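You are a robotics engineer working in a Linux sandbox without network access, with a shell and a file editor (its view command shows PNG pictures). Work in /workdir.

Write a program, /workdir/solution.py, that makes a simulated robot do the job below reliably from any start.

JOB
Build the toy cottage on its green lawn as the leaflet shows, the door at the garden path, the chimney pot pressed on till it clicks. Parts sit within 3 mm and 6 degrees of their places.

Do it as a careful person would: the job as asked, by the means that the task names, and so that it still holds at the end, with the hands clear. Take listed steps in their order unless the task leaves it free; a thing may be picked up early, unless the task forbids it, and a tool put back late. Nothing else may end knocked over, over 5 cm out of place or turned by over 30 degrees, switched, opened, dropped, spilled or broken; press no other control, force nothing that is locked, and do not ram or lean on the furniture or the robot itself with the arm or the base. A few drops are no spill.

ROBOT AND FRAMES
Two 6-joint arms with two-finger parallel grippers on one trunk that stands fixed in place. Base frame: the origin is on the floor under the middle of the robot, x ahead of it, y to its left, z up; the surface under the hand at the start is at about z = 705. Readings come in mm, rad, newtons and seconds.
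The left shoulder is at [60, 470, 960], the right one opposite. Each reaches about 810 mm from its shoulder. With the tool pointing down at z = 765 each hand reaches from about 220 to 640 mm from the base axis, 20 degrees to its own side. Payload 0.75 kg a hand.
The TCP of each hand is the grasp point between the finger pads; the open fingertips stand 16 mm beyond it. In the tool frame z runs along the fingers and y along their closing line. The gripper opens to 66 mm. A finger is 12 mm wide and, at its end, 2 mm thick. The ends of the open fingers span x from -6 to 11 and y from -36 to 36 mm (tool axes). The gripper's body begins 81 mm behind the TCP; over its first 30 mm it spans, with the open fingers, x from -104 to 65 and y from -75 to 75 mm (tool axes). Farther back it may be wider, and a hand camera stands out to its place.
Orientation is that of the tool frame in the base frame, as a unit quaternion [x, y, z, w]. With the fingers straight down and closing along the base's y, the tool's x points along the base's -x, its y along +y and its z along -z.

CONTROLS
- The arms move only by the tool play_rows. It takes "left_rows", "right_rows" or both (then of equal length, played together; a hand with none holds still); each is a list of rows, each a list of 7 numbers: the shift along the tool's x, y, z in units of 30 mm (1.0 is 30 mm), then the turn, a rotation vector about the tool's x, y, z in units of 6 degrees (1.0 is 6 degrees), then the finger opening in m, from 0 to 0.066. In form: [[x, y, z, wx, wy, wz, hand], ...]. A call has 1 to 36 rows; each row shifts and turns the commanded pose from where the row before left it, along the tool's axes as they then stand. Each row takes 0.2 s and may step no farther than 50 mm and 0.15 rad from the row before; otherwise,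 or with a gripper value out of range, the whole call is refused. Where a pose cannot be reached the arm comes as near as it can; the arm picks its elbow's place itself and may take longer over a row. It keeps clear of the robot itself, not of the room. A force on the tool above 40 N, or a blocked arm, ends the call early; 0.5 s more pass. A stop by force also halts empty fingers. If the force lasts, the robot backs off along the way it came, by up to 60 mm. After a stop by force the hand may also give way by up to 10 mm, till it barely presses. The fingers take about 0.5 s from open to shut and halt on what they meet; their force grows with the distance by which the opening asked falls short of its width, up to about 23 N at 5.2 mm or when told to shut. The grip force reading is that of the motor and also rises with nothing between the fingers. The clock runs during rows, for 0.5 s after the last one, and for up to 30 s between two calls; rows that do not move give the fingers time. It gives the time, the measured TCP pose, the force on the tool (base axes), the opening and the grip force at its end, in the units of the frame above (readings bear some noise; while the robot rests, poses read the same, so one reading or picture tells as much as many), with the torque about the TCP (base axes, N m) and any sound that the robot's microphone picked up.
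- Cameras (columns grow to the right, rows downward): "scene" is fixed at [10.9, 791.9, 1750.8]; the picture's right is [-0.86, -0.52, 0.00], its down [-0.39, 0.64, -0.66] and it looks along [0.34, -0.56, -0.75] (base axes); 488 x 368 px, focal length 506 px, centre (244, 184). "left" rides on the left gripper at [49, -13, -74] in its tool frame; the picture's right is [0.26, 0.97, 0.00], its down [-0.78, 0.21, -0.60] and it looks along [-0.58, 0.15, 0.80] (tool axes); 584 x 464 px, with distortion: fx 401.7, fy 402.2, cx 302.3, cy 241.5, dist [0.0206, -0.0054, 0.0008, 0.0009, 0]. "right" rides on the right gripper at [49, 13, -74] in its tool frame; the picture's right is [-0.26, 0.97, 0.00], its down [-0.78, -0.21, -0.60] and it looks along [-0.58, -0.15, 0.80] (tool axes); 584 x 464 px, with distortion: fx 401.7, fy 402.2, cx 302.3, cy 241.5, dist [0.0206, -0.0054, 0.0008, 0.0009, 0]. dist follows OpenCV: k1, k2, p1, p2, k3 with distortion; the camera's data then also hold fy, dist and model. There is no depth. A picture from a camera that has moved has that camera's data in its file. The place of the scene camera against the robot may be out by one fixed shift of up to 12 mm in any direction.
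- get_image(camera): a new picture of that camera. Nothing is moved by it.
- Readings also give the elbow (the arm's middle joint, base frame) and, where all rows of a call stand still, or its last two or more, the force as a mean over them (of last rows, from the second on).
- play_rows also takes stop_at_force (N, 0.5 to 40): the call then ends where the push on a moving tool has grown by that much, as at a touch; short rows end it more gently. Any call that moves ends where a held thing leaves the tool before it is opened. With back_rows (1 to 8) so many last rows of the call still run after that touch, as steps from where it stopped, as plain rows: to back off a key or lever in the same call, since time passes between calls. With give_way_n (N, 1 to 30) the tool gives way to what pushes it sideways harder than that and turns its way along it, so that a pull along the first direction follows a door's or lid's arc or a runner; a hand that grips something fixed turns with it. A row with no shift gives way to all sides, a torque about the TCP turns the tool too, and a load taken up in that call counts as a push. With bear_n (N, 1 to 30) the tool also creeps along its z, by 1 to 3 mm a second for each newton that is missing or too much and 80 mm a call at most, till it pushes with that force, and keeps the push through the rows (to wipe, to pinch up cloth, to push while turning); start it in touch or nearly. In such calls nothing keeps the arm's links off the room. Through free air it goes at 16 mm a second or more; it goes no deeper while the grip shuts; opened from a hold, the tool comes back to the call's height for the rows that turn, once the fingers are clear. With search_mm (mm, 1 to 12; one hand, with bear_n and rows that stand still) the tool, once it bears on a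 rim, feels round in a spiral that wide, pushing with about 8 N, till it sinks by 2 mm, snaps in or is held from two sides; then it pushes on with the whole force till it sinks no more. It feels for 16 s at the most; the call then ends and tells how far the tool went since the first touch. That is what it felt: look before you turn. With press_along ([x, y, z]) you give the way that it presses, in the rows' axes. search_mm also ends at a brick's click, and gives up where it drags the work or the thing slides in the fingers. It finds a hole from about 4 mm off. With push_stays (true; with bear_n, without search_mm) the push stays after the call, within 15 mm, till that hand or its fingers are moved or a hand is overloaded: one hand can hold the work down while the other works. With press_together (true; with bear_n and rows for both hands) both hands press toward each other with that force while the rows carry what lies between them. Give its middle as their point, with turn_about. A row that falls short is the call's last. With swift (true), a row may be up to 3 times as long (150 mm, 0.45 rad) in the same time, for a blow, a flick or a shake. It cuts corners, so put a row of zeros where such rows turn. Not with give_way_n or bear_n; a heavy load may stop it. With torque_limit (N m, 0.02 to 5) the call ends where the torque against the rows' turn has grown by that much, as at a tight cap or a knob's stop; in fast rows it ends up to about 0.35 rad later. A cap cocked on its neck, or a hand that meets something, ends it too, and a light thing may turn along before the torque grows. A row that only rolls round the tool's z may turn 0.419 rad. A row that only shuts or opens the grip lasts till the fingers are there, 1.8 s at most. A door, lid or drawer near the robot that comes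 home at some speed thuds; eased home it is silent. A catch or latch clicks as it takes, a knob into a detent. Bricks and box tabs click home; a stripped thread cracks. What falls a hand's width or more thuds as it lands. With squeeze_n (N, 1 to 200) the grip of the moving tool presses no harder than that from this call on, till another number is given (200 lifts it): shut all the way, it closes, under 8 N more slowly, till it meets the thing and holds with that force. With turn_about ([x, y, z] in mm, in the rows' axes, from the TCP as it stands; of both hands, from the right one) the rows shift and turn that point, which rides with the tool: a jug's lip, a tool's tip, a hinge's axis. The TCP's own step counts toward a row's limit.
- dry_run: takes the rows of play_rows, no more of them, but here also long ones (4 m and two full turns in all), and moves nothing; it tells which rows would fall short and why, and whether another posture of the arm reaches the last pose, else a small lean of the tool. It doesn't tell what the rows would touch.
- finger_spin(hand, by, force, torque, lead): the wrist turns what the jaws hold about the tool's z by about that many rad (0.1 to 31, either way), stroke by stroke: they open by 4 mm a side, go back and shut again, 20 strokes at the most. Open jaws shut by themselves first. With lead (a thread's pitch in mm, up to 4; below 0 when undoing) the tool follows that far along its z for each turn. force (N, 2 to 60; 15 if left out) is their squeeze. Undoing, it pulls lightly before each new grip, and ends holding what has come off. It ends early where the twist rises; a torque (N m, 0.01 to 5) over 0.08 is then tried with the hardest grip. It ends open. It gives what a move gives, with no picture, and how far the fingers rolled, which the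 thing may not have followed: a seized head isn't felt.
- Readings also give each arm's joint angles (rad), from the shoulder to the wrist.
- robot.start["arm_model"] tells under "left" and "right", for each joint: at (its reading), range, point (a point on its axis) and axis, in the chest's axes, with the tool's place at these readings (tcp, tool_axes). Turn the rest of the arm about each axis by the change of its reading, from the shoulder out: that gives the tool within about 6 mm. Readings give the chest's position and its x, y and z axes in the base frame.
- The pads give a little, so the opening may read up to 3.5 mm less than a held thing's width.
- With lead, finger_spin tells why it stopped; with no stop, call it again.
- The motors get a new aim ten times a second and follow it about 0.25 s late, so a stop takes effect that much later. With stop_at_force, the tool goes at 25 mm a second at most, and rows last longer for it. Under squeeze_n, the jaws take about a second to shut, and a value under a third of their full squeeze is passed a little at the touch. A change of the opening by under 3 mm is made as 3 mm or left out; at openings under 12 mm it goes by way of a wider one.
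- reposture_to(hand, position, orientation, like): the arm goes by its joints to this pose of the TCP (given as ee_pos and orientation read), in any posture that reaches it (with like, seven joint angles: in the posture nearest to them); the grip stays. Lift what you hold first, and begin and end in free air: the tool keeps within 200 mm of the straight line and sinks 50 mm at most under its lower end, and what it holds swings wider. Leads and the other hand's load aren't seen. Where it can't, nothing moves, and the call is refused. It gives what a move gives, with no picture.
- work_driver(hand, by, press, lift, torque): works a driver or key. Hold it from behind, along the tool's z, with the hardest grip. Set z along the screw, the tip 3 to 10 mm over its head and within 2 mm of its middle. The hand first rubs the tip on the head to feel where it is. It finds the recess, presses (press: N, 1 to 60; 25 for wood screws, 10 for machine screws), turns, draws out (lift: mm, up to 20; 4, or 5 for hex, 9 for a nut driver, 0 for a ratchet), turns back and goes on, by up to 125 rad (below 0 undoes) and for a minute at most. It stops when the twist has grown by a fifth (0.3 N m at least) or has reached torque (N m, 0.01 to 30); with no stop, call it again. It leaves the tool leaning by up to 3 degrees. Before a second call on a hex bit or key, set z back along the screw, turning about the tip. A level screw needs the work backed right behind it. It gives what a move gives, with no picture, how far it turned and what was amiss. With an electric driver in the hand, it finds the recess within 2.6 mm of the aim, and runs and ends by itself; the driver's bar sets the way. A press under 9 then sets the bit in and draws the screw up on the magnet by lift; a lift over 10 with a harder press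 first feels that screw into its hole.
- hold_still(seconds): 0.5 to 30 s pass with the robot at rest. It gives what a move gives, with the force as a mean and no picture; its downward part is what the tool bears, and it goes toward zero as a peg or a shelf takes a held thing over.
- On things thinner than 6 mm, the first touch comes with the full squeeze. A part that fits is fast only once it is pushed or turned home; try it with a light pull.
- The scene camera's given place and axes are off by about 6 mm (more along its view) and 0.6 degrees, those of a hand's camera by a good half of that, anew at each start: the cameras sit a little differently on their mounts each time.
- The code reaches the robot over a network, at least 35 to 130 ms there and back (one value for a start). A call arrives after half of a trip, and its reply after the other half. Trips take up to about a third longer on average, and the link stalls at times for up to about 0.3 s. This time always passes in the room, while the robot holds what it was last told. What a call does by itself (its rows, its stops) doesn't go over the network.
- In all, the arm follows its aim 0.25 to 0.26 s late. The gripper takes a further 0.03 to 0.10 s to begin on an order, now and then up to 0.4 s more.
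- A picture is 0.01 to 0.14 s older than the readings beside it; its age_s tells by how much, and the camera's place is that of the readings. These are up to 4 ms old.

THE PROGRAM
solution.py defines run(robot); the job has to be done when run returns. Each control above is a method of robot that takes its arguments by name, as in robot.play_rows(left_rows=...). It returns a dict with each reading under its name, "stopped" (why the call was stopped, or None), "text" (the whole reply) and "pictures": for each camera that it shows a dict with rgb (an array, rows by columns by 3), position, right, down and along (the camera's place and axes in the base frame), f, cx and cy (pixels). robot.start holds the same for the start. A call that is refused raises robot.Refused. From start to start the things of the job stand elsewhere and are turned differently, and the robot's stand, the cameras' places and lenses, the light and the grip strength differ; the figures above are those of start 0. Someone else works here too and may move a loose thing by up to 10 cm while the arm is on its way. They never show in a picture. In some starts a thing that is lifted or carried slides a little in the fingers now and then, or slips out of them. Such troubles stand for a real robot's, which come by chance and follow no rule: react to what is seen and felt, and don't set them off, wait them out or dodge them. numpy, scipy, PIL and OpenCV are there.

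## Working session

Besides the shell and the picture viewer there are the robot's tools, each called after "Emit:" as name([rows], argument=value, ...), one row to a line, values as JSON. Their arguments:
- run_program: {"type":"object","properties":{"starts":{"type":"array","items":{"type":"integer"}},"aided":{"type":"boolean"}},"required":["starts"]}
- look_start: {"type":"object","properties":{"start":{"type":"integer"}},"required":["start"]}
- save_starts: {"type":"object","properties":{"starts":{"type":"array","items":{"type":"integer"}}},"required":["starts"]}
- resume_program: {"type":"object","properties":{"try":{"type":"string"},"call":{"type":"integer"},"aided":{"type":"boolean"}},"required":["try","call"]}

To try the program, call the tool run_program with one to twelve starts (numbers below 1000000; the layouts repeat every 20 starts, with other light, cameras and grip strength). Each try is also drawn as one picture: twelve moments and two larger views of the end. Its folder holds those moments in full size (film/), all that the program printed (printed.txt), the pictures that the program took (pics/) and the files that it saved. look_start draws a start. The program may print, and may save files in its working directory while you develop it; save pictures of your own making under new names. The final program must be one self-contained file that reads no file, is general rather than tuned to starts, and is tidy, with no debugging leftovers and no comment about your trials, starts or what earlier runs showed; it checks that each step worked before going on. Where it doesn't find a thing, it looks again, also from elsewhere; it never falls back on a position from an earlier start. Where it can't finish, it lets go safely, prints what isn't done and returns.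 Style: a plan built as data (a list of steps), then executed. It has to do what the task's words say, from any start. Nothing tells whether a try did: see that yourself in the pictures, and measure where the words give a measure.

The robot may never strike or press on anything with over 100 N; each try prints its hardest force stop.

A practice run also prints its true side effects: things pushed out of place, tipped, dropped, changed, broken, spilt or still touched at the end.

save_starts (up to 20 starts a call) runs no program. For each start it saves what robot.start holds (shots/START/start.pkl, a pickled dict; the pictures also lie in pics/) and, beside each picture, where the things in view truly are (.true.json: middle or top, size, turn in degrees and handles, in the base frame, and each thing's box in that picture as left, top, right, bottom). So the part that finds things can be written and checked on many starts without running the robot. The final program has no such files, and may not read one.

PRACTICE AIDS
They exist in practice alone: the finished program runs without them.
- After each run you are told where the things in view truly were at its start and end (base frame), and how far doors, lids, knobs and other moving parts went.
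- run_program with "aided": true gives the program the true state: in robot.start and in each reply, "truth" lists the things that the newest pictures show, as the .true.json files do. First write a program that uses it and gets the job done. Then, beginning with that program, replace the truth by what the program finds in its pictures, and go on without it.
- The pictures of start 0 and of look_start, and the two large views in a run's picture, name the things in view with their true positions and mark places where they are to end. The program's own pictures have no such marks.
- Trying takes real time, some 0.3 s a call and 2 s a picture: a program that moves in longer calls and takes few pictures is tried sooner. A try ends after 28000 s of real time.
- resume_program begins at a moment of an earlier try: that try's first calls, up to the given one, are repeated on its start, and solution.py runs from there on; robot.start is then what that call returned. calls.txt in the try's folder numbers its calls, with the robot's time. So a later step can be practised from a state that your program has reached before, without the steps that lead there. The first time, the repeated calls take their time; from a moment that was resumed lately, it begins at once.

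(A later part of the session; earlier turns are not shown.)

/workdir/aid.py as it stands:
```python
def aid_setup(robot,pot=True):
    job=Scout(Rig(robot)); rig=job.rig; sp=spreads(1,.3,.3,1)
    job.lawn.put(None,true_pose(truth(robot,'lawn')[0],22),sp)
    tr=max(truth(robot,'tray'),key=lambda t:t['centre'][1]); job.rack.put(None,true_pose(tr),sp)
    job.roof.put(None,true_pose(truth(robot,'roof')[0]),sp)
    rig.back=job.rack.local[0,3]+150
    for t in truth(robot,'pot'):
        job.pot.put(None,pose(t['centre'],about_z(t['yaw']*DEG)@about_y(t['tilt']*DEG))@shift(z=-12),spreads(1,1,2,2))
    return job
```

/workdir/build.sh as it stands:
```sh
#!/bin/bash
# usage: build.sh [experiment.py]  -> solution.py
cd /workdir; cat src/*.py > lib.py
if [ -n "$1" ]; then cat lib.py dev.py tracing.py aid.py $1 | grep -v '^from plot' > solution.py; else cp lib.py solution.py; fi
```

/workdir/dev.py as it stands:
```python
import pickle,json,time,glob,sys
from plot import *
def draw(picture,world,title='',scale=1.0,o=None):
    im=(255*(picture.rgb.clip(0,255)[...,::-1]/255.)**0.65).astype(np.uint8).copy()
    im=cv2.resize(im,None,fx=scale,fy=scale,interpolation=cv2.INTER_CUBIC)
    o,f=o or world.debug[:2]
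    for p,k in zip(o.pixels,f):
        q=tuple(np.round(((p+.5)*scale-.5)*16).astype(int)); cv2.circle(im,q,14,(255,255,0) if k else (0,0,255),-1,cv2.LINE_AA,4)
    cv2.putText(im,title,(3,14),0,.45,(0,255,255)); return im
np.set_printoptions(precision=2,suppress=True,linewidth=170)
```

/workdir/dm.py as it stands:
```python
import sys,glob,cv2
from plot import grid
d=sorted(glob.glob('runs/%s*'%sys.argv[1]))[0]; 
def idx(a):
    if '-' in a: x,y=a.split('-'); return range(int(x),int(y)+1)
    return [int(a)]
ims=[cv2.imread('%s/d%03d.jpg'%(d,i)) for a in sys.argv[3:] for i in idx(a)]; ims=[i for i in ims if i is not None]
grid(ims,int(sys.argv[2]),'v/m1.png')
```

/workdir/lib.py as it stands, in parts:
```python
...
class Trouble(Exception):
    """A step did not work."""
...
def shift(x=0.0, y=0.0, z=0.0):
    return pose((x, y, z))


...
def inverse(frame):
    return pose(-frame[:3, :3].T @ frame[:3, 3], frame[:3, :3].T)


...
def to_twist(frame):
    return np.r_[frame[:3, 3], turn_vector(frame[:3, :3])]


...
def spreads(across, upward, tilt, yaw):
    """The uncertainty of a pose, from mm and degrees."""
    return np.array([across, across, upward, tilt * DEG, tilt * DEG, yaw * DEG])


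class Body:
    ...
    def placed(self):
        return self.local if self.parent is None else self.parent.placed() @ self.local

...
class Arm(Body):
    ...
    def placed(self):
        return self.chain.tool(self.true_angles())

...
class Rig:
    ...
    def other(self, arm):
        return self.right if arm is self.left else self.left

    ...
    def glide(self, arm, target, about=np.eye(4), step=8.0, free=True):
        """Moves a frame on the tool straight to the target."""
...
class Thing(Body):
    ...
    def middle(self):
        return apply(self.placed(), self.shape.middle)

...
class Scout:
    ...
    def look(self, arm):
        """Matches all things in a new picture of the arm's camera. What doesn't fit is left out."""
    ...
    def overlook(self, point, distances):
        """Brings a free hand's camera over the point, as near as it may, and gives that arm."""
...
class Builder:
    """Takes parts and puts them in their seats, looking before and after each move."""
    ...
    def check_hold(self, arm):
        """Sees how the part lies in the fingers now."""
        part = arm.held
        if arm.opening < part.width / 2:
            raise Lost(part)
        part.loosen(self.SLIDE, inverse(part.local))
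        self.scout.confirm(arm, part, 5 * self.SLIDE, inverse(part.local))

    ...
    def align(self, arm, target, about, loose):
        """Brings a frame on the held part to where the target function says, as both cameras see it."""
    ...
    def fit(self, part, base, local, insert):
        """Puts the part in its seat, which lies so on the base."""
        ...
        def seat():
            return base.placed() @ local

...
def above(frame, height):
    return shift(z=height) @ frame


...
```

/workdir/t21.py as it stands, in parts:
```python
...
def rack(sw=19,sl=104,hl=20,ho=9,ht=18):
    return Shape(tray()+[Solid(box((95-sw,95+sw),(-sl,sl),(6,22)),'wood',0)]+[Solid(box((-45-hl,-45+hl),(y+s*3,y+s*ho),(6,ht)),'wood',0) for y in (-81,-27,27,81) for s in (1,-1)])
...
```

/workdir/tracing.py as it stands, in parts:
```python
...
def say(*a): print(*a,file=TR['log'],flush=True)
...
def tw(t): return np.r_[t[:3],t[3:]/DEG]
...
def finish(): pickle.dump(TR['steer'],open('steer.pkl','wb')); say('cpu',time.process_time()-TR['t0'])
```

```bash
cd /workdir && cat runs/014_start1/trace.txt | cut -c1-220 | grep -v '^  File\|^    '; cat runs/014_start4/trace.txt | cut -c1-220| grep -v '^  File\|^    '; python3 dm.py 014_start1 3 5-13
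```

```text
  match d001 call 0 left finger 0.78/68 finger 0.97/75
  match d002 call 0 right finger 0.97/71 finger 1.00/68
  match d003 call 2 left lawn 0.96/52 post 0.96/26 post 0.84/23 post 0.92/12 post 0.82/15 white panel 0.93/28 yellow panel 0.97/39 blue panel 0.90/39 white panel 0.96/28 finger 1.00/68 finger 1.00/75
  match d004 call 5 left lawn 1.00/235 finger 0.97/68 finger 1.00/75
===== post
pickup left 0.2 [ -4.2   0.   93.  180.   -0.    0. ]
  match d005 call 8 left post 0.83/59 post 0.85/53 post 1.00/14 white panel 0.95/52 finger 0.67/84 finger 1.00/84
  match d006 call 11 left post 0.89/74 post 0.85/71 post 1.00/11 white panel 0.95/56 finger 0.89/84 finger 1.00/84
  match d007 call 19 left post 0.89/113 post 0.90/47 post 0.87/14 white panel 0.98/42 blue panel 0.75/12 finger 0.73/60 finger 1.00/71
put left 0.2 [  -4.29    0.03   92.4  -179.56   -0.35    0.34]
  match d008 call 21 right lawn 0.96/126 post 0.95/36 post 0.73/36 post 0.91/49 post 0.97/49 white panel 0.91/10 yellow panel 0.77/13 blue panel 0.81/10 white panel 0.35/8 finger 0.88/71 finger 0.99/68
  match d009 call 21 right lawn 0.96/126 post 0.95/36 post 0.70/36 post 0.93/49 post 0.97/49 white panel 0.91/10 yellow panel 0.77/13 blue panel 0.72/10 finger 0.88/71 finger 0.99/68
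  match d010 call 24 left lawn 1.00/109 post 0.69/114 post 0.95/20 post 0.93/26 yellow panel 1.00/5 blue panel 0.80/9 finger 0.98/60 finger 0.94/71
  match d011 call 25 right lawn 0.97/117 post 0.89/52 post 0.84/36 post 0.89/18 post 0.99/34 white panel 0.82/10 yellow panel 0.77/13 white panel 0.12/8 finger 0.88/71 finger 0.97/68
  match d012 call 25 right lawn 0.97/117 post 0.91/52 post 0.89/36 post 0.87/18 post 0.99/34 white panel 0.82/10 yellow panel 0.77/13 finger 0.88/71 finger 0.97/68
align 0 [ 0.34  1.96 18.86  0.04  0.32  0.02]
  match d013 call 33 left lawn 0.99/117 post 0.56/114 post 0.86/13 post 0.85/19 yellow panel 0.65/2 blue panel 1.00/5 finger 0.98/60 finger 0.94/71
  match d014 call 33 left post 0.56/114
  match d015 call 34 right lawn 0.96/111 post 0.97/58 post 0.95/36 post 0.77/13 post 1.00/31 white panel 0.82/10 yellow panel 0.77/13 white panel 0.00/8 finger 0.86/71 finger 0.97/68
  match d016 call 34 right lawn 0.96/111 post 0.97/58 post 0.95/36 post 0.77/13 post 1.00/31 white panel 0.82/10 yellow panel 0.77/13 finger 0.86/71 finger 0.97/68
align 1 [1.02 0.05 0.52 0.17 0.03 0.29]
lower [ 1.12  0.01  1.61 -0.02 -0.17 -0.02] [-5.6  6.2  9.2]
lower [ 6.71  1.08 13.72  0.48 -1.07 -0.24] [-5.8  6.5 16.3]
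Traceback (most recent call last):
<run_path>.Trouble: the post is caught

cpu 2.7997242509999998
  match d001 call 0 left finger 0.91/66 finger 0.99/72
  match d002 call 0 right finger 1.00/75 finger 0.99/67
  match d003 call 2 left lawn 0.88/65 post 0.81/25 post 0.88/24 post 0.93/13 post 0.89/8 white panel 0.91/22 yellow panel 0.95/39 blue panel 0.87/39 white panel 1.00/28 finger 1.00/66 finger 1.00/72
  match d004 call 4 right lawn 1.00/213 post 0.78/8 post 0.89/8 finger 1.00/75 finger 1.00/67
===== post
pickup left 0.7 [   0.      7.09   90.6   114.04 -114.04   24.24]
  match d005 call 7 left lawn 1.00/7 post 0.87/44 post 0.76/44 post 0.98/47 post 1.00/7 white panel 0.98/39 blue panel 0.67/2 white panel 1.00/9 finger 0.99/78 finger 0.99/73
  match d006 call 9 left post 0.89/59 post 0.85/54 post 0.97/36 post 0.43/7 white panel 1.00/34 finger 0.99/78 finger 0.99/73
  match d007 call 14 left lawn 0.91/5 post 0.92/66 post 0.86/29 post 0.95/19 post 0.92/12 white panel 1.00/21 finger 0.98/54 finger 0.88/65
put left 0.3 [   7.08   -0.07   89.11   -0.04 -155.96    0.06]
  match d008 call 16 right lawn 0.99/186 post 1.00/2 post 0.92/11 post 1.00/6 post 1.00/8 yellow panel 0.63/2 roof 1.00/10 finger 1.00/75 finger 0.73/67
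  match d009 call 19 left lawn 0.97/132 post 0.85/67 finger 1.00/53 finger 0.95/65
  match d010 call 20 right lawn 1.00/149 post 0.94/79 post 0.92/11 post 1.00/6 post 1.00/8 yellow panel 1.00/2 roof 1.00/12 finger 1.00/75 finger 0.73/67
align 0 [ 0.74  0.35 16.59  0.05  0.38  0.09]
  match d011 call 28 left lawn 0.97/140 post 0.79/66 finger 1.00/53 finger 0.95/64
  match d012 call 29 right lawn 0.99/148 post 0.93/79 post 0.91/10 post 1.00/6 post 1.00/5 roof 1.00/14 finger 1.00/75 finger 0.75/67
align 1 [0.15 0.23 1.07 0.15 0.01 0.2 ]
lower [ 0.6  -2.98  2.97 -0.53 -0.35 -0.26] [ 2.6 -2.2  4.8]
lower [ 0.15 -6.92 14.08 -1.47 -0.15  0.09] [-0.4  0.9 13.8]
Traceback (most recent call last):
<run_path>.Trouble: the post is caught

cpu 2.617975768
```

View /workdir/v/m1.png

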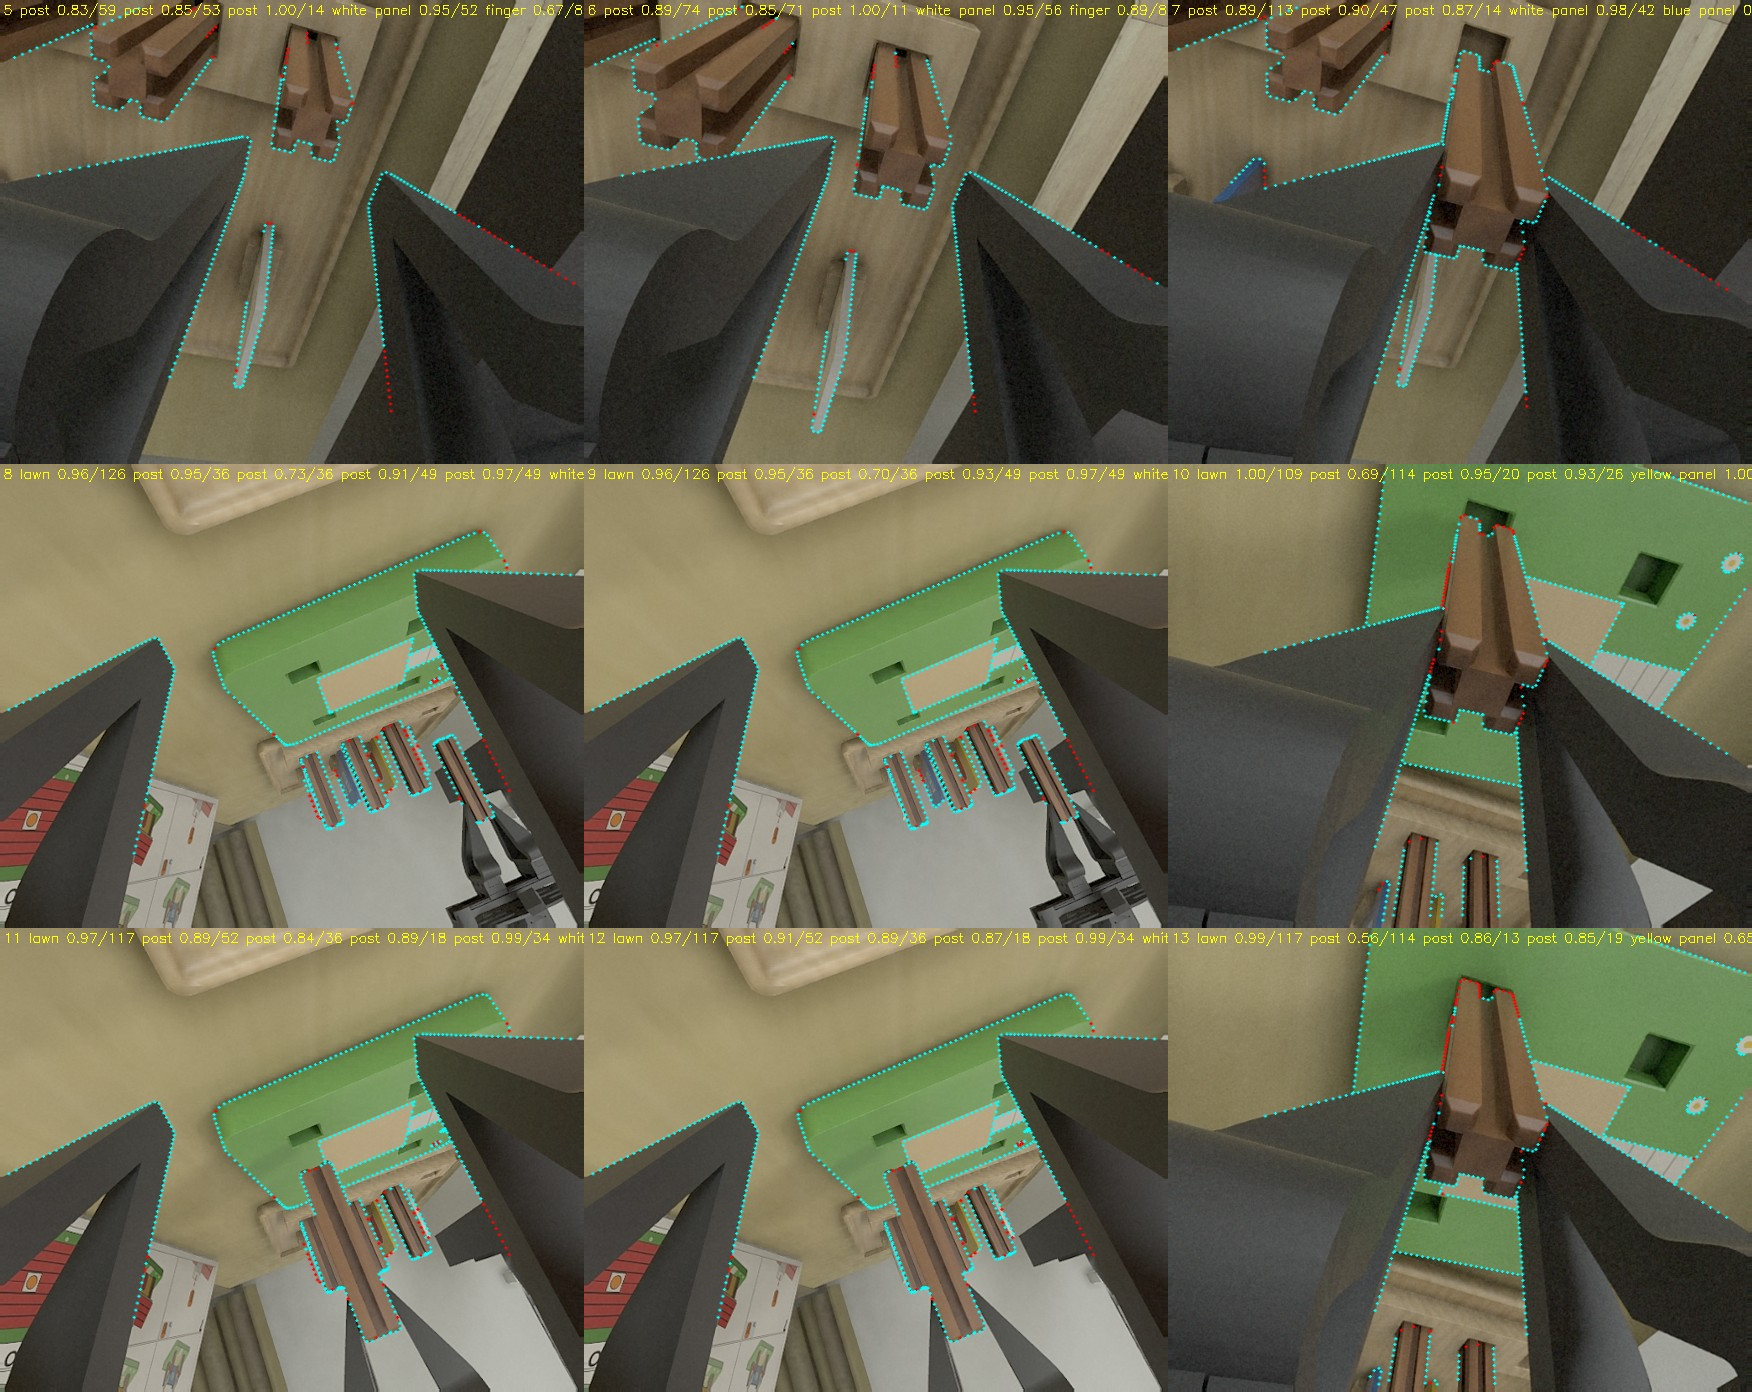

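```bash
cd /workdir && for r in 008 009 010 011; do echo "== $r"; sed -n '/^def run/,$p' runs/${r}_start1/solution.py | cut -c1-260; grep -v match runs/${r}_start1/trace.txt 2>/dev/null | cut -c1-160 | head -40; done | head -150
```

```text
== 008
def run(robot):
  try:
    rig,lawn,posts,panels,roof=setup(robot); L,R=rig.arms; loose=spreads(.3,1,.4,.4)
    goto(rig,R,shift(330,-330,980)@DOWNWARD)
    rig.travel(L,rig.vantage(L,[lawn],lawn.placed(),loose,distances=(300,))); rig.see(L,[lawn]+L.fingers)
    rig.travel(L,rig.vantage(L,posts,posts[1].placed()@shift(z=80),loose,distances=(250,))); rig.see(L,posts+panels+L.fingers)
    post=posts[1]; G=shift(z=92)@spin(z=np.pi/2)@DOWNWARD@shift(x=-4)
    pick(rig,L,post,G,40,posts+panels,120)
    goto(rig,L,shift(380,200,990)@DOWNWARD)
    rig.travel(R,rig.vantage(R,[lawn],lawn.placed(),loose,distances=(300,))); rig.see(R,[lawn]+R.fingers)
    # horizontal camera looking along +y
    def cam(p,az,el): return pose(p,about_z(az*DEG)@about_y((90+el)*DEG)@about_z(np.pi/2))@inverse(R.camera.local)
    goto(rig,R,cam((380,20,900),90,0))
    show(rig,L,post,None,None,[shift(380,170,980)@spin(z=a)@DOWNWARD for a in (0,.8)]+[shift(380,220,930)@spin(x=-.9)@DOWNWARD])
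    goto(rig,R,shift(330,-330,980)@DOWNWARD)
    # put it in a socket
    S=lawn.placed()@shift(-55,40,0); S=S@spin(z=np.round((yaw_of(post.placed())-yaw_of(S))/(np.pi/2))*np.pi/2)
    goto(rig,L,shift(z=40)@S@inverse(post.local))
    rig.travel(R,rig.vantage(R,[lawn,post],S,loose))
    for h in (15,4):
        for a in (R,L): rig.see(a,[lawn,post])
        T=lambda h:shift(z=h)@lawn.placed()@shift(-55,40,0)@spin(z=np.round((yaw_of(post.placed())-yaw_of(lawn.placed()))/(np.pi/2))*np.pi/2)
        rig.glide(L,T(h),post.local); say(rig.hone(L,T(h),post.local,spreads(.5,1.5,.5,.7)),tw(to_twist(inverse(T(h))@post.placed())),tw(post.doubt(lawn)))
    for h in (0,-4,-8,-12,-16,-20,-24):
        rig.glide(L,T(h),post.local); say(h,tw(to_twist(inverse(T(0))@post.placed())),L.force,L.opening)
    for a in (R,L): post.loosen(spreads(.5,1,.5,.5)); rig.see(a,[lawn,post])
    say(h,tw(to_twist(inverse(T(0))@post.placed())))
    rig.grip(L,36); post.hang_on(lawn); L.held=None; post.loosen(spreads(.5,1,1,1))
    rig.glide(L,shift(z=60)@L.placed())
    for a in (R,L): rig.see(a,[lawn,post])
    say('seated',tw(to_twist(inverse(T(0))@post.placed())),tw(post.doubt(lawn)))
    goto(rig,R,shift(330,-330,980)@DOWNWARD)
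    panel=panels[1]; G=shift(z=72)@DOWNWARD@shift(x=-4)
    pick(rig,L,panel,G,25,posts+panels,120)
    goto(rig,L,shift(380,200,990)@DOWNWARD)
    goto(rig,R,cam((380,0,910),90,0))
    show(rig,L,panel,None,None,[shift(380,190,980)@spin(z=a)@DOWNWARD for a in (0,1.0,2.2,3.1)])
    goto(rig,R,shift(330,-330,980)@DOWNWARD)
  finally: finish()
  call 6 play_rows stopped None ["left joints allow a turn about the tool's z of: [2.443, -3.491]"]
  call 9 play_rows stopped None ["left joints allow a turn about the tool's z of: [3.665, -2.443]"]
  call 11 play_rows stopped None ["left joints allow a turn about the tool's z of: [3.665, -2.443]"]
  call 12 play_rows stopped None ["left joints allow a turn about the tool's z of: [3.665, -2.443]"]
  call 13 play_rows stopped None ["left joints allow a turn about the tool's z of: [3.665, -2.443]"]
True
before grip [ 0.23 -0.51  0.71  0.04  0.05 -0.02]
  call 15 play_rows stopped None ["left joints allow a turn about the tool's z of: [3.665, -2.443]"]
held 19.1 32.7
in hand [-0.19  0.25 -0.88 -0.2  -0.21  0.31]
  call 17 play_rows stopped None ["left joints allow a turn about the tool's z of: [3.665, -2.443]"]
held 19.1 32.8 [-0.7 -0.5 -8.3]
in hand [ 0.31  0.58 -0.86  0.19 -0.7  -0.45]
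in hand [   3.26    0.21   91.03 -126.44  126.88   -1.2 ] 19.1
in hand [   3.25    0.24   91.15 -126.42  126.8    -1.14] 19.1
cpu 4.554502953999999
== 009
def run(robot):
  try:
    rig,lawn,posts,panels,roof=setup(robot); L,R=rig.arms; loose=spreads(.3,1,.4,.4)
    goto(rig,R,shift(330,-330,980)@DOWNWARD)
    rig.travel(L,rig.vantage(L,[lawn],lawn.placed(),loose,distances=(300,))); rig.see(L,[lawn]+L.fingers)
    rig.travel(L,rig.vantage(L,posts,posts[1].placed()@shift(z=80),loose,distances=(250,))); rig.see(L,posts+panels+L.fingers)
    post=posts[1]; G=shift(z=92)@spin(z=np.pi/2)@DOWNWARD@shift(x=-4)
    pick(rig,L,post,G,40,posts+panels,120)
    goto(rig,L,shift(380,200,990)@DOWNWARD)
    rig.travel(R,rig.vantage(R,[lawn],lawn.placed(),loose,distances=(300,))); rig.see(R,[lawn]+R.fingers)
    # horizontal camera looking along +y
    def cam(p,az,el): return pose(p,about_z(az*DEG)@about_y((90+el)*DEG)@about_z(np.pi/2))@inverse(R.camera.local)
    goto(rig,R,cam((380,20,900),90,0))
    show(rig,L,post,None,None,[shift(380,190,980)@spin(z=a)@DOWNWARD for a in (0,)])
    goto(rig,R,shift(330,-330,980)@DOWNWARD)
    # put it in a socket
    S=lawn.placed()@shift(-55,40,0); S=S@spin(z=np.round((yaw_of(post.placed())-yaw_of(S))/(np.pi/2))*np.pi/2)
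    goto(rig,L,shift(z=40)@S@inverse(post.local))
    rig.travel(R,rig.vantage(R,[lawn,post],S,loose))
    for h in (15,4):
        for a in (R,L): rig.see(a,[lawn,post])
        T=lambda h:shift(z=h)@lawn.placed()@shift(-55,40,0)@spin(z=np.round((yaw_of(post.placed())-yaw_of(lawn.placed()))/(np.pi/2))*np.pi/2)
        rig.glide(L,T(h),post.local); say(rig.hone(L,T(h),post.local,spreads(.5,1.5,.5,.7)),tw(to_twist(inverse(T(h))@post.placed())),tw(post.doubt(lawn)))
    for h in (0,-4,-8,-12,-16,-20,-24):
        rig.glide(L,T(h),post.local); say(h,tw(to_twist(inverse(T(0))@post.placed())),L.force,L.opening)
    for a in (R,L): post.loosen(spreads(.5,1,.5,.5)); rig.see(a,[lawn,post])
    say(h,tw(to_twist(inverse(T(0))@post.placed())))
    rig.grip(L,36); post.hang_on(lawn); L.held=None; post.loosen(spreads(.5,1,1,1))
    rig.glide(L,shift(z=60)@L.placed())
    for a in (R,L): rig.see(a,[lawn,post])
    say('seated',tw(to_twist(inverse(T(0))@post.placed())),tw(post.doubt(lawn)))
    goto(rig,R,shift(330,-330,980)@DOWNWARD)
    panel=panels[1]; G=shift(z=72)@DOWNWARD@shift(x=-4)
    pick(rig,L,panel,G,25,posts+panels,120)
    goto(rig,L,shift(380,200,990)@DOWNWARD)
    goto(rig,R,cam((380,-30,910),90,0))
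    show(rig,L,panel,None,None,[shift(380,190,980)@spin(z=a)@DOWNWARD for a in (0,1.0,2.2,3.1)])
    goto(rig,R,shift(330,-330,980)@DOWNWARD)
  finally: finish()
True
before grip [ 0.42 -0.77 -0.16  0.06  0.02  0.34]
held 19.1 32.7
in hand [-0.12  0.15 -0.3  -0.69 -0.19  0.02]
4 off [ 0.6   0.64  1.8  -0.07  0.18 -0.01] 19.1 32.8 [-2.   0.5 -9. ] in hand [-0.35  0.15  0.02 -1.1  -0.26  0.33]
8 off [ 0.38  0.17 -0.26 -0.08  0.18 -0.03] 19.1 33.3 [-1.   1.4 -9. ] in hand [-0.57  0.2   0.39 -0.85  0.7   0.3 ]
12 off [-0.14 -0.2  -0.35 -0.05  0.14 -0.09] 19.1 32.8 [ 0.   1.4 -9.6] in hand [-0.54  0.13  0.3  -0.57  1.4   0.18]
16 off [-1.01 -0.68 -1.48  0.3  -0.35  0.28] 19.1 32.9 [ 7.5 -7.1 -6.7] in hand [-0.21  0.08 -0.2  -0.56  0.55 -0.01]
22 off [ 0.12  0.15 -0.38 -0.25 -0.    0.16] 19.1 33.4 [ 2.3  0.2 -6.9] in hand [-0.57  0.29  0.33 -0.62  0.55  0.09]
30 off [-0.33 -0.09 -0.6   0.1  -0.51 -0.23] 19.1 33.1 [ 3.2  0.4 -8.5] in hand [-0.36  0.21 -0.03 -0.49  0.57  0.05]
60 off [ 0.9  -0.18  0.81  0.03  0.14 -0.33] 19.1 32.9 [-0.9  1.5 -9.4] in hand [-0.33  0.11 -0.01 -0.55  0.54  0.1 ]
120 off [-0.5   0.49  1.8  -0.16  0.19 -0.14] 19.1 32.8 [-0.3 -1.5 -8. ] in hand [-0.27  0.06 -0.12 -0.67  0.44  0.1 ]
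in hand [   4.42    1.13   91.71  126.98 -126.76    0.68] 19.1
cpu 4.650025472
== 010
def run(robot):
  try:
    rig,lawn,posts,panels,roof=setup(robot); L,R=rig.arms; loose=spreads(.3,1,.4,.4)
    goto(rig,R,shift(330,-330,980)@DOWNWARD)
    rig.travel(L,rig.vantage(L,[lawn],lawn.placed(),loose,distances=(300,))); rig.see(L,[lawn]+L.fingers)
    rig.travel(L,rig.vantage(L,posts,posts[1].placed()@shift(z=80),loose,distances=(250,))); rig.see(L,posts+panels+L.fingers)
    post=posts[1]; G=shift(z=92)@spin(z=np.pi/2)@DOWNWARD@shift(x=-4)
    pick(rig,L,post,G,40,posts+panels,120)
    goto(rig,L,shift(380,200,990)@DOWNWARD)
    rig.travel(R,rig.vantage(R,[lawn],lawn.placed(),loose,distances=(300,))); rig.see(R,[lawn]+R.fingers)
    # horizontal camera looking along +y
    def cam(p,az,el): return pose(p,about_z(az*DEG)@about_y((90+el)*DEG)@about_z(np.pi/2))@inverse(R.camera.local)
    goto(rig,R,cam((380,20,900),90,0))
    show(rig,L,post,None,None,[shift(380,190,980)@spin(z=a)@DOWNWARD for a in (0,)])
    goto(rig,R,shift(330,-330,980)@DOWNWARD)
    # put it in a socket
    S=lawn.placed()@shift(-55,40,0); S=S@spin(z=np.round((yaw_of(post.placed())-yaw_of(S))/(np.pi/2))*np.pi/2)
    goto(rig,L,shift(z=40)@S@inverse(post.local))
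    rig.travel(R,rig.vantage(R,[lawn,post],S,loose))
    for h in (15,4):
        for a in (R,L): rig.see(a,[lawn,post])
        T=lambda h:shift(z=h)@lawn.placed()@shift(-55,40,0)@spin(z=np.round((yaw_of(post.placed())-yaw_of(lawn.placed()))/(np.pi/2))*np.pi/2)
        rig.glide(L,T(h),post.local); say(rig.hone(L,T(h),post.local,spreads(.5,1.5,.5,.7)),tw(to_twist(inverse(T(h))@post.placed())),tw(post.doubt(lawn)))
    for h in (0,-4,-8,-12,-16,-20,-24):
        rig.glide(L,T(h),post.local); say(h,tw(to_twist(inverse(T(0))@post.placed())),L.force,L.opening)
    for a in (R,L): post.loosen(spreads(.5,1,.5,.5)); rig.see(a,[lawn,post])
    say(h,tw(to_twist(inverse(T(0))@post.placed())))
    rig.grip(L,36); post.hang_on(lawn); L.held=None; post.loosen(spreads(.5,1,1,1))
    rig.glide(L,shift(z=60)@L.placed())
    for a in (R,L): rig.see(a,[lawn,post])
    say('seated',tw(to_twist(inverse(T(0))@post.placed())),tw(post.doubt(lawn)))
    goto(rig,R,shift(330,-330,980)@DOWNWARD)
    panel=panels[1]; G=shift(z=72)@DOWNWARD@shift(x=-4)
    pick(rig,L,panel,G,25,posts+panels,120)
    goto(rig,L,shift(380,200,990)@DOWNWARD)
    goto(rig,R,cam((380,-30,910),90,0))
    show(rig,L,panel,None,None,[shift(380,190,980)@spin(z=a)@DOWNWARD for a in (0,1.0,2.2,3.1)])
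    goto(rig,R,shift(330,-330,980)@DOWNWARD)
  finally: finish()
```

```bash
cd /workdir && for r in 010 011; do echo "== $r";  grep -v match runs/${r}_start1/trace.txt 2>/dev/null | cut -c1-160 | tail -22; done; sed -n '/^def run/,$p' runs/011_start1/solution.py | cut -c1-200
```

```text
== 010
True [-0.06  0.18  0.24 -0.04  0.02  0.25] [0.68 0.67 0.61 0.22 0.22 0.39]
0 [-0.67 -0.39  0.51 -0.1   0.1   0.05] [ 2.4 -1.3  5.4] 19.1
-4 [-0.09 -0.15 -3.96 -0.06  0.06 -0.08] [ 1.8 -2.   5.2] 19.1
-8 [-0.06 -0.43 -8.02 -0.11  0.1  -0.09] [ 1.1 -0.8  4.8] 19.1
-12 [ -0.28   0.13 -12.27  -0.14   0.13  -0.04] [ 0.4 -2.4  5.1] 19.1
-16 [ -0.42  -0.35 -15.94  -0.12   0.08  -0.06] [ 2.8 -1.8  4.7] 19.1
-20 [  0.58   0.77 -15.95   0.1   -0.17  -0.05] [ 3.8 -2.5 15.1] 19.1
-24 [  1.93   2.79 -16.46   0.46  -0.59   0.03] [ 2.  -1.4 20.2] 19.1
-24 [ -0.37   1.   -15.22  -0.71   0.85  -0.08]
seated [ -1.67   0.17 -24.86  -0.49   0.76  -0.28] [0.48 0.64 0.64 0.51 0.36 0.85]
True
before grip [ 0.15 -0.22  1.21 -0.05 -0.09  0.29]
held 4.0 32.9
in hand [ 0.56  0.06 -1.32 -0.47 -0.01 -0.28]
10 off [ 0.58  0.61 -0.72 -0.1   0.23 -0.06] 4.0 32.7 [-1.  -0.2 -9.6] in hand [ 0.56  0.03 -1.34 -0.28  0.49 -0.26]
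25 off [ 0.27  0.24 -0.48 -0.22 -0.04 -0.05] 4.0 33.0 [-0.5 -1.5 -9.6] in hand [ 0.56  0.02 -1.38 -0.2   0.66 -0.25]
120 off [0.8  0.11 0.45 0.15 0.16 0.24] 4.0 33.6 [ 0.3 -0.7 -9.5] in hand [ 0.56  0.04 -1.25 -0.25  1.04 -0.24]
in hand [  3.86   0.21  70.    -0.15 179.47  -0.43] 4.0
in hand [  3.63  -0.01  70.27   0.3  179.35  -0.11] 4.0
in hand [  4.22  -0.18  70.24  -0.14 179.88   0.09] 4.0
in hand [   4.56   -0.04   70.22    0.16 -179.98   -0.22] 4.0
cpu 5.152954941
== 011
roof right [ -4.2   0.   72.  180.   -0.    0. ]
held 27.4 [ -0.9  -0.3 -11.4] [ 0.06 -0.   -0.1   0.16  0.01 -0.08]
cpu 1.14788454
def run(robot):
  try:
    job=aid_setup(robot); rig=job.rig; L,R=rig.arms; loose=spreads(.3,1,.4,.4); roof,pot,lawn=job.roof,job.pot,job.lawn
    job.park(L)
    rig.travel(R,rig.vantage(R,[roof],roof.placed()@shift(z=40),loose,distances=(300,))); job.look(R)
    home=roof.placed()
    c=job.choose(roof,home); say('roof',c.arm.name,tw(to_twist(c.tool)))
    job.take(roof,c); say('held',R.opening,R.force,tw(to_twist(roof.local@c.tool)))
    def cam(a,p,az,el): return pose(p,about_z(az*DEG)@about_y((90+el)*DEG)@about_z(np.pi/2))@inverse(a.camera.local)
    # show the underside to the left camera
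    for P in (pose((400,-60,1000),turn((50*DEG,0,0))),pose((400,-60,1000),turn((50*DEG,0,0))@about_z(np.pi/2))):
        opts=[o for t in roof.twins for o in R.postures(P@t@inverse(roof.local))]
        if not opts: say('no posture'); continue
        rig.travel(R,min(opts,key=lambda o:o[1])[0])
        opts=[o for r in range(0,360,30) for o in L.postures(pose((400,150,920),about_z(-90*DEG)@about_y(70*DEG)@about_z(r*DEG))@inverse(L.camera.local))]
        opts=[o for o in sorted(opts,key=lambda o:o[1]) if Space(rig,L).clearance(o[0])>18]
        rig.travel(L,opts[0][0]); roof.loosen(spreads(1,1,2,2),c.tool); job.look(L); say('in hand',tw(to_twist(roof.local@c.tool)),R.opening)
    job.park(L)
    goto(rig,R,shift(z=40)@home@inverse(roof.local)); job.look(R)
    rig.glide(R,shift(z=-1)@home,roof.local); job.release(R,None); roof.loosen(spreads(2,2,2,2)); roof.tie(None,np.eye(4),pose(np.r_[roof.placed()[:2,3],711],about_z(yaw_of(roof.placed()))),spreads(20
    rig.glide(R,shift(z=50)@R.placed()); job.look(R)
    rig.travel(R,rig.vantage(R,[pot],pot.placed(),loose,distances=(200,))); job.look(R)
    seat=lambda: roof.placed()@shift(z=CHIMNEY_HEIGHT)
    c=job.choose(pot,seat()); say('pot',c.arm.name,tw(to_twist(c.tool)))
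    job.take(pot,c); say('held',R.opening,R.force,tw(to_twist(pot.local@c.tool)))
    rig.travel(R,c.put[0])
    for h in (20,11):
        T=lambda: shift(z=h)@seat()@c.twin
        job.look(R); rig.glide(R,T(),pot.local); job.look(R); rig.hone(R,T(),pot.local,spreads(.4,1,1,20)); job.look(R); say(h,tw(to_twist(inverse(T())@pot.placed())),tw(pot.doubt(roof)))
    rig.hone(R,T(),pot.local,spreads(.3,1,1,20))
    for h in (8,6,4,2,0,-2,-4,-7,-10):
        r=rig.glide(R,T(),pot.local); say(h,tw(to_twist(inverse(seat()@c.twin)@pot.placed())),R.force,R.opening,[l for l in r['text'].split('\n') if 'lick' in l or 'ound' in l], list(r))
    pot.loosen(spreads(1,2,3,3)); job.look(R)
    job.release(R,roof); rig.glide(R,shift(z=40)@R.placed()); pot.loosen(spreads(1,2,3,3)); job.look(R); say('pot',tw(to_twist(inverse(seat()@c.twin)@pot.placed())))
    rig.grip(R,0)
    G=grasp((0,0,24),0,0,0).tool
    opts=[(o[1],k) for k in range(0,360,30) for o in R.postures(seat()@spin(z=k*DEG)@G)]; G=spin(z=min(opts)[1]*DEG)@G
    goto(rig,R,shift(z=35)@seat()@G); job.look(R); rig.glide(R,shift(z=12)@seat()@G); job.look(R); rig.hone(R,shift(z=10)@seat()@G,np.eye(4),spreads(.6,1,1,20))
    for f in (8,15,22,30):
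        r=rig.play(R,[],10,bear_n=f); say('bear',f,tw(to_twist(inverse(seat()@G)@R.placed())),R.force,r['text'][-300:] if False else '')
    r=rig.call('play_rows',right_rows=[[0,0,-.5,0,0,0,0]]*5); job.park(R)
    rig.grip(R,66); rig.travel(R,rig.vantage(R,[pot,roof],pot.placed(),loose)); pot.loosen(spreads(1,3,3,3)); job.look(R); say('pot',tw(to_twist(inverse(seat()@c.twin)@pot.placed())))
    job.park(R)
    # lawn drag
    rig.travel(L,rig.vantage(L,[lawn],lawn.placed(),loose,distances=(300,))); job.look(L)
    rig.grip(L,0); S=lambda: lawn.placed()@shift(55,40,0)@grasp((0,0,0),90,0,0).tool
    goto(rig,L,shift(z=40)@S()); job.look(L); rig.glide(L,shift(z=8)@S()); job.look(L); rig.glide(L,shift(z=-10)@S())
    T=L.placed()
    for d in (8,16,24,32): rig.glide(L,shift(x=d)@T); say('drag',d,tw(to_twist(inverse(shift(x=d)@T)@L.placed())),L.force)
    rig.glide(L,shift(z=60)@L.placed())
  finally: finish()
```

```bash
cd /workdir && cat > ex11.py <<'EOF'
def run(robot):
  try:
    job=aid_setup(robot); rig=job.rig; b=Builder(job); L=job.lawn; S=rig.left.chain.shoulder
    job.look(job.overlook(job.rack.middle(),(400,450)))
    job.look(job.overlook(L.middle(),(300,350,400)))
    def probe(arm,seat):
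        p=arm.held; o=rig.other(arm)
        def where():
            b.check_hold(arm); job.look(o); return tw(to_twist(inverse(above(seat(),16))@p.placed()))
        for dx,dy in ((0,0),(.8,0),(-.8,0),(0,.8),(0,-.8),(1.6,0),(-1.6,0),(0,1.6),(0,-1.6),(2.5,0),(0,2.5),(0,0)):
            T=lambda h: seat()@shift(dx,dy,16+h)
            b.align(arm,lambda:T(2),np.eye(4),spreads(.3,1,.3,.4))
            say('PROBE',dx,dy,where(),arm.force)
            for h in (0,-2,-4,-6):
                rig.glide(arm,T(h),p.local,free=False); k=tw(to_twist(inverse(above(seat(),16))@p.placed())); say('PROBE   ',h,k,arm.force)
            say('PROBE  seen',where())
            rig.glide(arm,above(p.placed(),10),p.local)
        raise Trouble('done')
    b.fit(job.posts[0],L,shift(-55,40,-16),probe)
  except Exception:
    import traceback; say(traceback.format_exc())
  finally: finish()
EOF
./build.sh ex11.py
```

```text
(no output)
```

Emit:
run_program(starts=[1], aided=true)

```text
start 1: the program ran to its end; ended at 293 s after 338 calls; force stops 0; side effects: cottage post is still touched; picture: runs/015_start1/film.png
truly, at the start (base frame, mm): cottage lawn middle [355.0, 84.0, 716.0], turned -83.0 degrees; grooved corner post middle [253.0, 271.0, 760.0], turned -93.0 degrees; grooved corner post middle [305.0, 268.0, 760.0], turned -93.0 degrees; grooved corner post middle [357.0, 266.0, 760.0], turned -93.0 degrees; grooved corner post middle [409.0, 263.0, 760.0], turned -93.0 degrees; cottage blue window panel middle [365.0, 406.0, 748.0], turned -93.0 degrees; cottage short side panel middle [257.0, 411.0, 748.0], turned -93.0 degrees; cottage short side panel middle [419.0, 403.0, 748.0], turned -93.0 degrees; cottage yellow door panel middle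 [311.0, 408.0, 748.0], turned -93.0 degrees; cottage roof middle [305.0, -269.0, 752.0], turned 138.0 degrees; chimney pot middle [347.0, -426.0, 714.0], turned 89.0 degrees; wooden play tray middle [336.0, 362.0, 716.0], turned -93.0 degrees; blue stacking ring middle [535.0, -170.0, 714.0], turned -90.0 degrees; wooden play tray middle [314.0, -242.0, 712.0], turned -88.0 degrees; green stacking ring middle [615.0, -115.0, 714.0], turned -90.0 degrees; leaflet middle [655.0, 186.0, 838.0], turned -87.0 degrees
truly, at the end (base frame, mm): cottage lawn middle [355.0, 84.0, 716.0], turned -83.0 degrees; grooved corner post middle [390.0, 145.0, 782.0], turned -84.0 degrees; grooved corner post middle [305.0, 268.0, 760.0], turned -93.0 degrees; grooved corner post middle [357.0, 266.0, 760.0], turned -93.0 degrees; grooved corner post middle [409.0, 263.0, 760.0], turned -93.0 degrees; cottage blue window panel middle [365.0, 406.0, 748.0], turned -93.0 degrees; cottage short side panel middle [257.0, 411.0, 748.0], turned -93.0 degrees; cottage short side panel middle [419.0, 403.0, 748.0], turned -93.0 degrees; cottage yellow door panel middle [311.0, 408.0, 748.0], turned -93.0 degrees; cottage roof middle [305.0, -269.0, 752.0], turned 138.0 degrees; chimney pot middle [347.0, -426.0, 714.0], turned 89.0 degrees; blue stacking ring middle [535.0, -170.0, 714.0], turned -90.0 degrees; wooden play tray middle [336.0, 362.0, 716.0], turned -93.0 degrees; green stacking ring middle [615.0, -115.0, 714.0], turned -90.0 degrees; leaflet middle [655.0, 186.0, 838.0], turned -87.0 degrees; wooden play tray middle [314.0, -242.0, 712.0], turned -88.0 degrees
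```

```bash
cd /workdir && grep 'PROBE\|Trouble\|^put\|^pickup' runs/015*/trace.txt | cut -c1-140
```

```text
pickup left 0.1 [ -4.2   0.   93.  180.   -0.    0. ]
put left 0.1 [ -4.32   0.04  91.92 179.89  -0.26  -0.35]
PROBE 0 0 [-0.11  0.15  1.8  -0.14  0.2  -0.2 ] [ 8.7 -9.3 -4.5]
PROBE    0 [ 0.1  -1.18  1.78 -0.34  0.    0.04] [ 7.8 -7.4 -4.4]
PROBE    -2 [-0.73  0.23 -0.85  0.01  0.24  0.06] [0.3 1.1 4.2]
PROBE    -4 [ 0.82  0.39 -2.1  -0.04 -0.19  0.1 ] [-0.2 -0.8  6.5]
PROBE    -6 [ 0.8   0.26 -2.27 -0.08 -0.19  0.16] [ 2.9 -2.3 11. ]
PROBE  seen [ 0.46  0.94 -2.2  -0.1   0.2   0.1 ]
PROBE 0.8 0 [ 0.76  0.16  1.23 -0.12  0.07 -0.04] [0.2 0.4 3.5]
PROBE    0 [ 1.69 -0.12  0.18  0.06 -0.17 -0.09] [ 3.2 -2.8  3.4]
PROBE    -2 [ 0.81  0.13 -1.67 -0.02 -0.06 -0.01] [-0.4 -0.9  5.6]
PROBE    -4 [ 0.87  0.09 -1.83 -0.02 -0.06 -0.01] [ 2.  -0.5  9.5]
PROBE    -6 [ 1.47  0.46 -2.05  0.09 -0.2  -0.02] [ 3.3 -3.1 13.8]
PROBE  seen [ 1.    1.26 -1.99 -0.03  0.42  0.01]
PROBE -0.8 0 [-0.14  0.59  2.54 -0.06 -0.09 -0.05] [ 1.8 -1.4 -7.4]
PROBE    0 [ 0.23  0.01  0.13 -0.02 -0.11 -0.09] [ 1.4 -2.6  3.8]
PROBE    -2 [-0.19  0.64 -1.37 -0.06 -0.13 -0.21] [-0.2 -2.2  6.1]
PROBE    -4 [ 0.2  -0.05 -2.38 -0.14 -0.17 -0.19] [ 0.7 -0.7  7.5]
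PROBE    -6 [ 0.89  0.1  -2.96 -0.06 -0.26 -0.15] [ 2.5 -3.2 13.3]
PROBE  seen [ 0.15  0.64 -3.02 -0.16  0.14 -0.18]
PROBE 0 0.8 [0.21 1.78 3.02 0.04 0.1  0.17] [ 8.3 -8.8 -3.2]
PROBE    0 [ 0.33  0.14 -1.17 -0.28 -0.15  0.17] [ 1.9 -1.8  4.7]
PROBE    -2 [ 0.31 -0.12 -2.18  0.03  0.02 -0.28] [ 1.8 -1.7  6.6]
PROBE    -4 [ 0.69  0.03 -2.2  -0.2  -0.24  0.14] [-5.1  4.2  7.6]
PROBE    -6 [ 2.1   0.27 -2.49  0.1  -0.36  0.11] [ 4.9 -3.2 14.6]
PROBE  seen [ 0.34  0.83 -2.32  0.02  1.08  0.06]
PROBE 0 -0.8 [-0.01 -0.29  2.09  0.07 -0.11  0.2 ] [10.3 -9.7 -4.8]
PROBE    0 [ 1.23 -0.96  0.89  0.21 -0.25  0.06] [-8.   7.2  3.1]
PROBE    -2 [ 0.24 -0.64 -0.43  0.1  -0.14  0.04] [-5.7  5.1  3.1]
PROBE    -4 [ 0.38  0.41 -1.95  0.2  -0.2   0.09] [-4.3  2.7  4.3]
PROBE    -6 [ 0.37 -0.53 -4.46  0.23 -0.23  0.01] [ 3.2 -1.9  4.4]
PROBE  seen [-0.29  0.05 -4.53  0.18  0.4  -0.02]
PROBE 1.6 0 [ 1.7   0.79  2.79  0.09 -0.   -0.02] [11.5 -9.4 -3.3]
PROBE    0 [ 3.02 -2.19  0.46 -0.25 -0.22  0.04] [-0.3  0.9  4.4]
PROBE    -2 [ 2.79 -1.14  0.04 -0.   -0.11 -0.17] [-6.6  4.2  4.5]
PROBE    -4 [ 4.14  0.46 -0.13  0.31 -0.47 -0.12] [ 3.9 -4.8 13.5]
PROBE    -6 [ 4.5   0.78 -0.12  0.39 -0.54 -0.14] [ 0.9 -2.8 13. ]
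PROBE  seen [ 3.75  1.25  0.03  0.15  0.01 -0.15]
PROBE -1.6 0 [-1.73  0.85  1.    0.14  0.19 -0.05] [-2.8  4.1  2.2]
PROBE    0 [-0.42  0.45  0.69  0.01 -0.32 -0.05] [ 2.4 -3.5  3.4]
PROBE    -2 [-0.24  0.45 -1.13  0.05 -0.35 -0.14] [ 1.7 -1.3  5.5]
PROBE    -4 [-0.23  0.16 -1.77  0.01 -0.34 -0.14] [ 2.  -1.7  6.4]
PROBE    -6 [-0.3  -0.62 -4.76  0.08 -0.13 -0.07] [-0.1 -0.4  4.4]
PROBE  seen [-0.55  0.26 -4.94  0.09  0.14 -0.08]
PROBE 0 1.6 [-0.13  2.65  1.91 -0.05  0.13  0.02] [ 8.5 -6.6 -4.3]
PROBE    0 [ 0.03  1.28 -0.14  0.05  0.07 -0.1 ] [ 2.2 -1.8  5. ]
PROBE    -2 [-0.44  0.35 -1.91 -0.09  0.12 -0.03] [-1.9  0.7  5.9]
PROBE    -4 [ 1.26  0.51 -2.64 -0.07 -0.16 -0.06] [-3.6  3.6  4.6]
PROBE    -6 [ 1.39  0.68 -2.77 -0.02 -0.2  -0.08] [ 3.  -3.5 13.7]
PROBE  seen [ 0.43  0.95 -2.55 -0.14  0.44 -0.12]
PROBE 0 -1.6 [ 0.14 -1.1   1.47  0.15  0.22 -0.1 ] [ 2.  -2.9 -5.9]
PROBE    0 [-0.32 -1.78 -0.75 -0.03  0.22 -0.27] [ 0.1 -2.2  4. ]
PROBE    -2 [-0.18 -1.4  -1.54 -0.17  0.01  0.02] [0.  0.7 4.8]
PROBE    -4 [-0.39 -0.73 -2.95  0.13  0.24  0.04] [-0.6  2.   4.2]
PROBE    -6 [-0.13 -0.82 -5.62 -0.15  0.03 -0.03] [-0.2 -1.3  4.7]
PROBE  seen [-0.52 -0.07 -5.81 -0.18  0.18 -0.  ]
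PROBE 2.5 0 [ 3.92  1.05  2.71  0.11 -0.23 -0.08] [10.3 -9.1 -5.1]
PROBE    0 [ 3.98  0.37  1.63  0.27 -0.29 -0.16] [ 2.2 -1.8  5. ]
PROBE    -2 [ 3.49 -0.09  0.13  0.14 -0.16 -0.11] [-8.5  7.9  4.9]
PROBE    -4 [ 4.14  0.71  0.19  0.26 -0.3   0.11] [ 2.  -1.2 10.4]
PROBE    -6 [ 4.48  0.73  0.15  0.24 -0.4   0.18] [-5.1  3.7  9.5]
PROBE  seen [ 4.31  1.64  0.03  0.23 -0.34  0.15]
PROBE 0 2.5 [ 1.64  3.55  2.73  0.11 -0.22 -0.09] [-7.2  7.2  1.9]
PROBE    0 [ 0.01  1.25 -0.55  0.04 -0.11 -0.09] [-4.5  3.5  2.9]
PROBE    -2 [-0.26  1.14 -0.63 -0.17  0.08 -0.06] [-12.1   6.9   3.3]
PROBE    -4 [ 0.36  1.26 -0.96 -0.12  0.02  0.27] [-0.9 -1.   9.7]
PROBE    -6 [ 0.59  1.27 -1.76  0.   -0.07  0.01] [-0.6 -1.6 11.9]
PROBE  seen [ 0.38  1.52 -1.72 -0.24  0.15  0.04]
PROBE 0 0 [ 1.02  1.61  2.37  0.08 -0.04  0.31] [-8.9  9.5  0.5]
PROBE    0 [ 1.28  0.19  1.12  0.13 -0.06  0.07] [ 2.5 -1.5  4.5]
PROBE    -2 [ 0.85 -0.15 -0.27  0.14 -0.01 -0.23] [ 2.5 -2.4  4.5]
PROBE    -4 [ 0.35  0.04 -2.07  0.12  0.05 -0.28] [ 0.1 -1.5  7.4]
PROBE    -6 [ 0.72 -0.   -2.32  0.1  -0.04  0.05] [-1.6 -0.2 11.3]
PROBE  seen [ 0.17  0.76 -2.27  0.06  0.48  0.1 ]
    raise Trouble('done')
<run_path>.Trouble: done
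```

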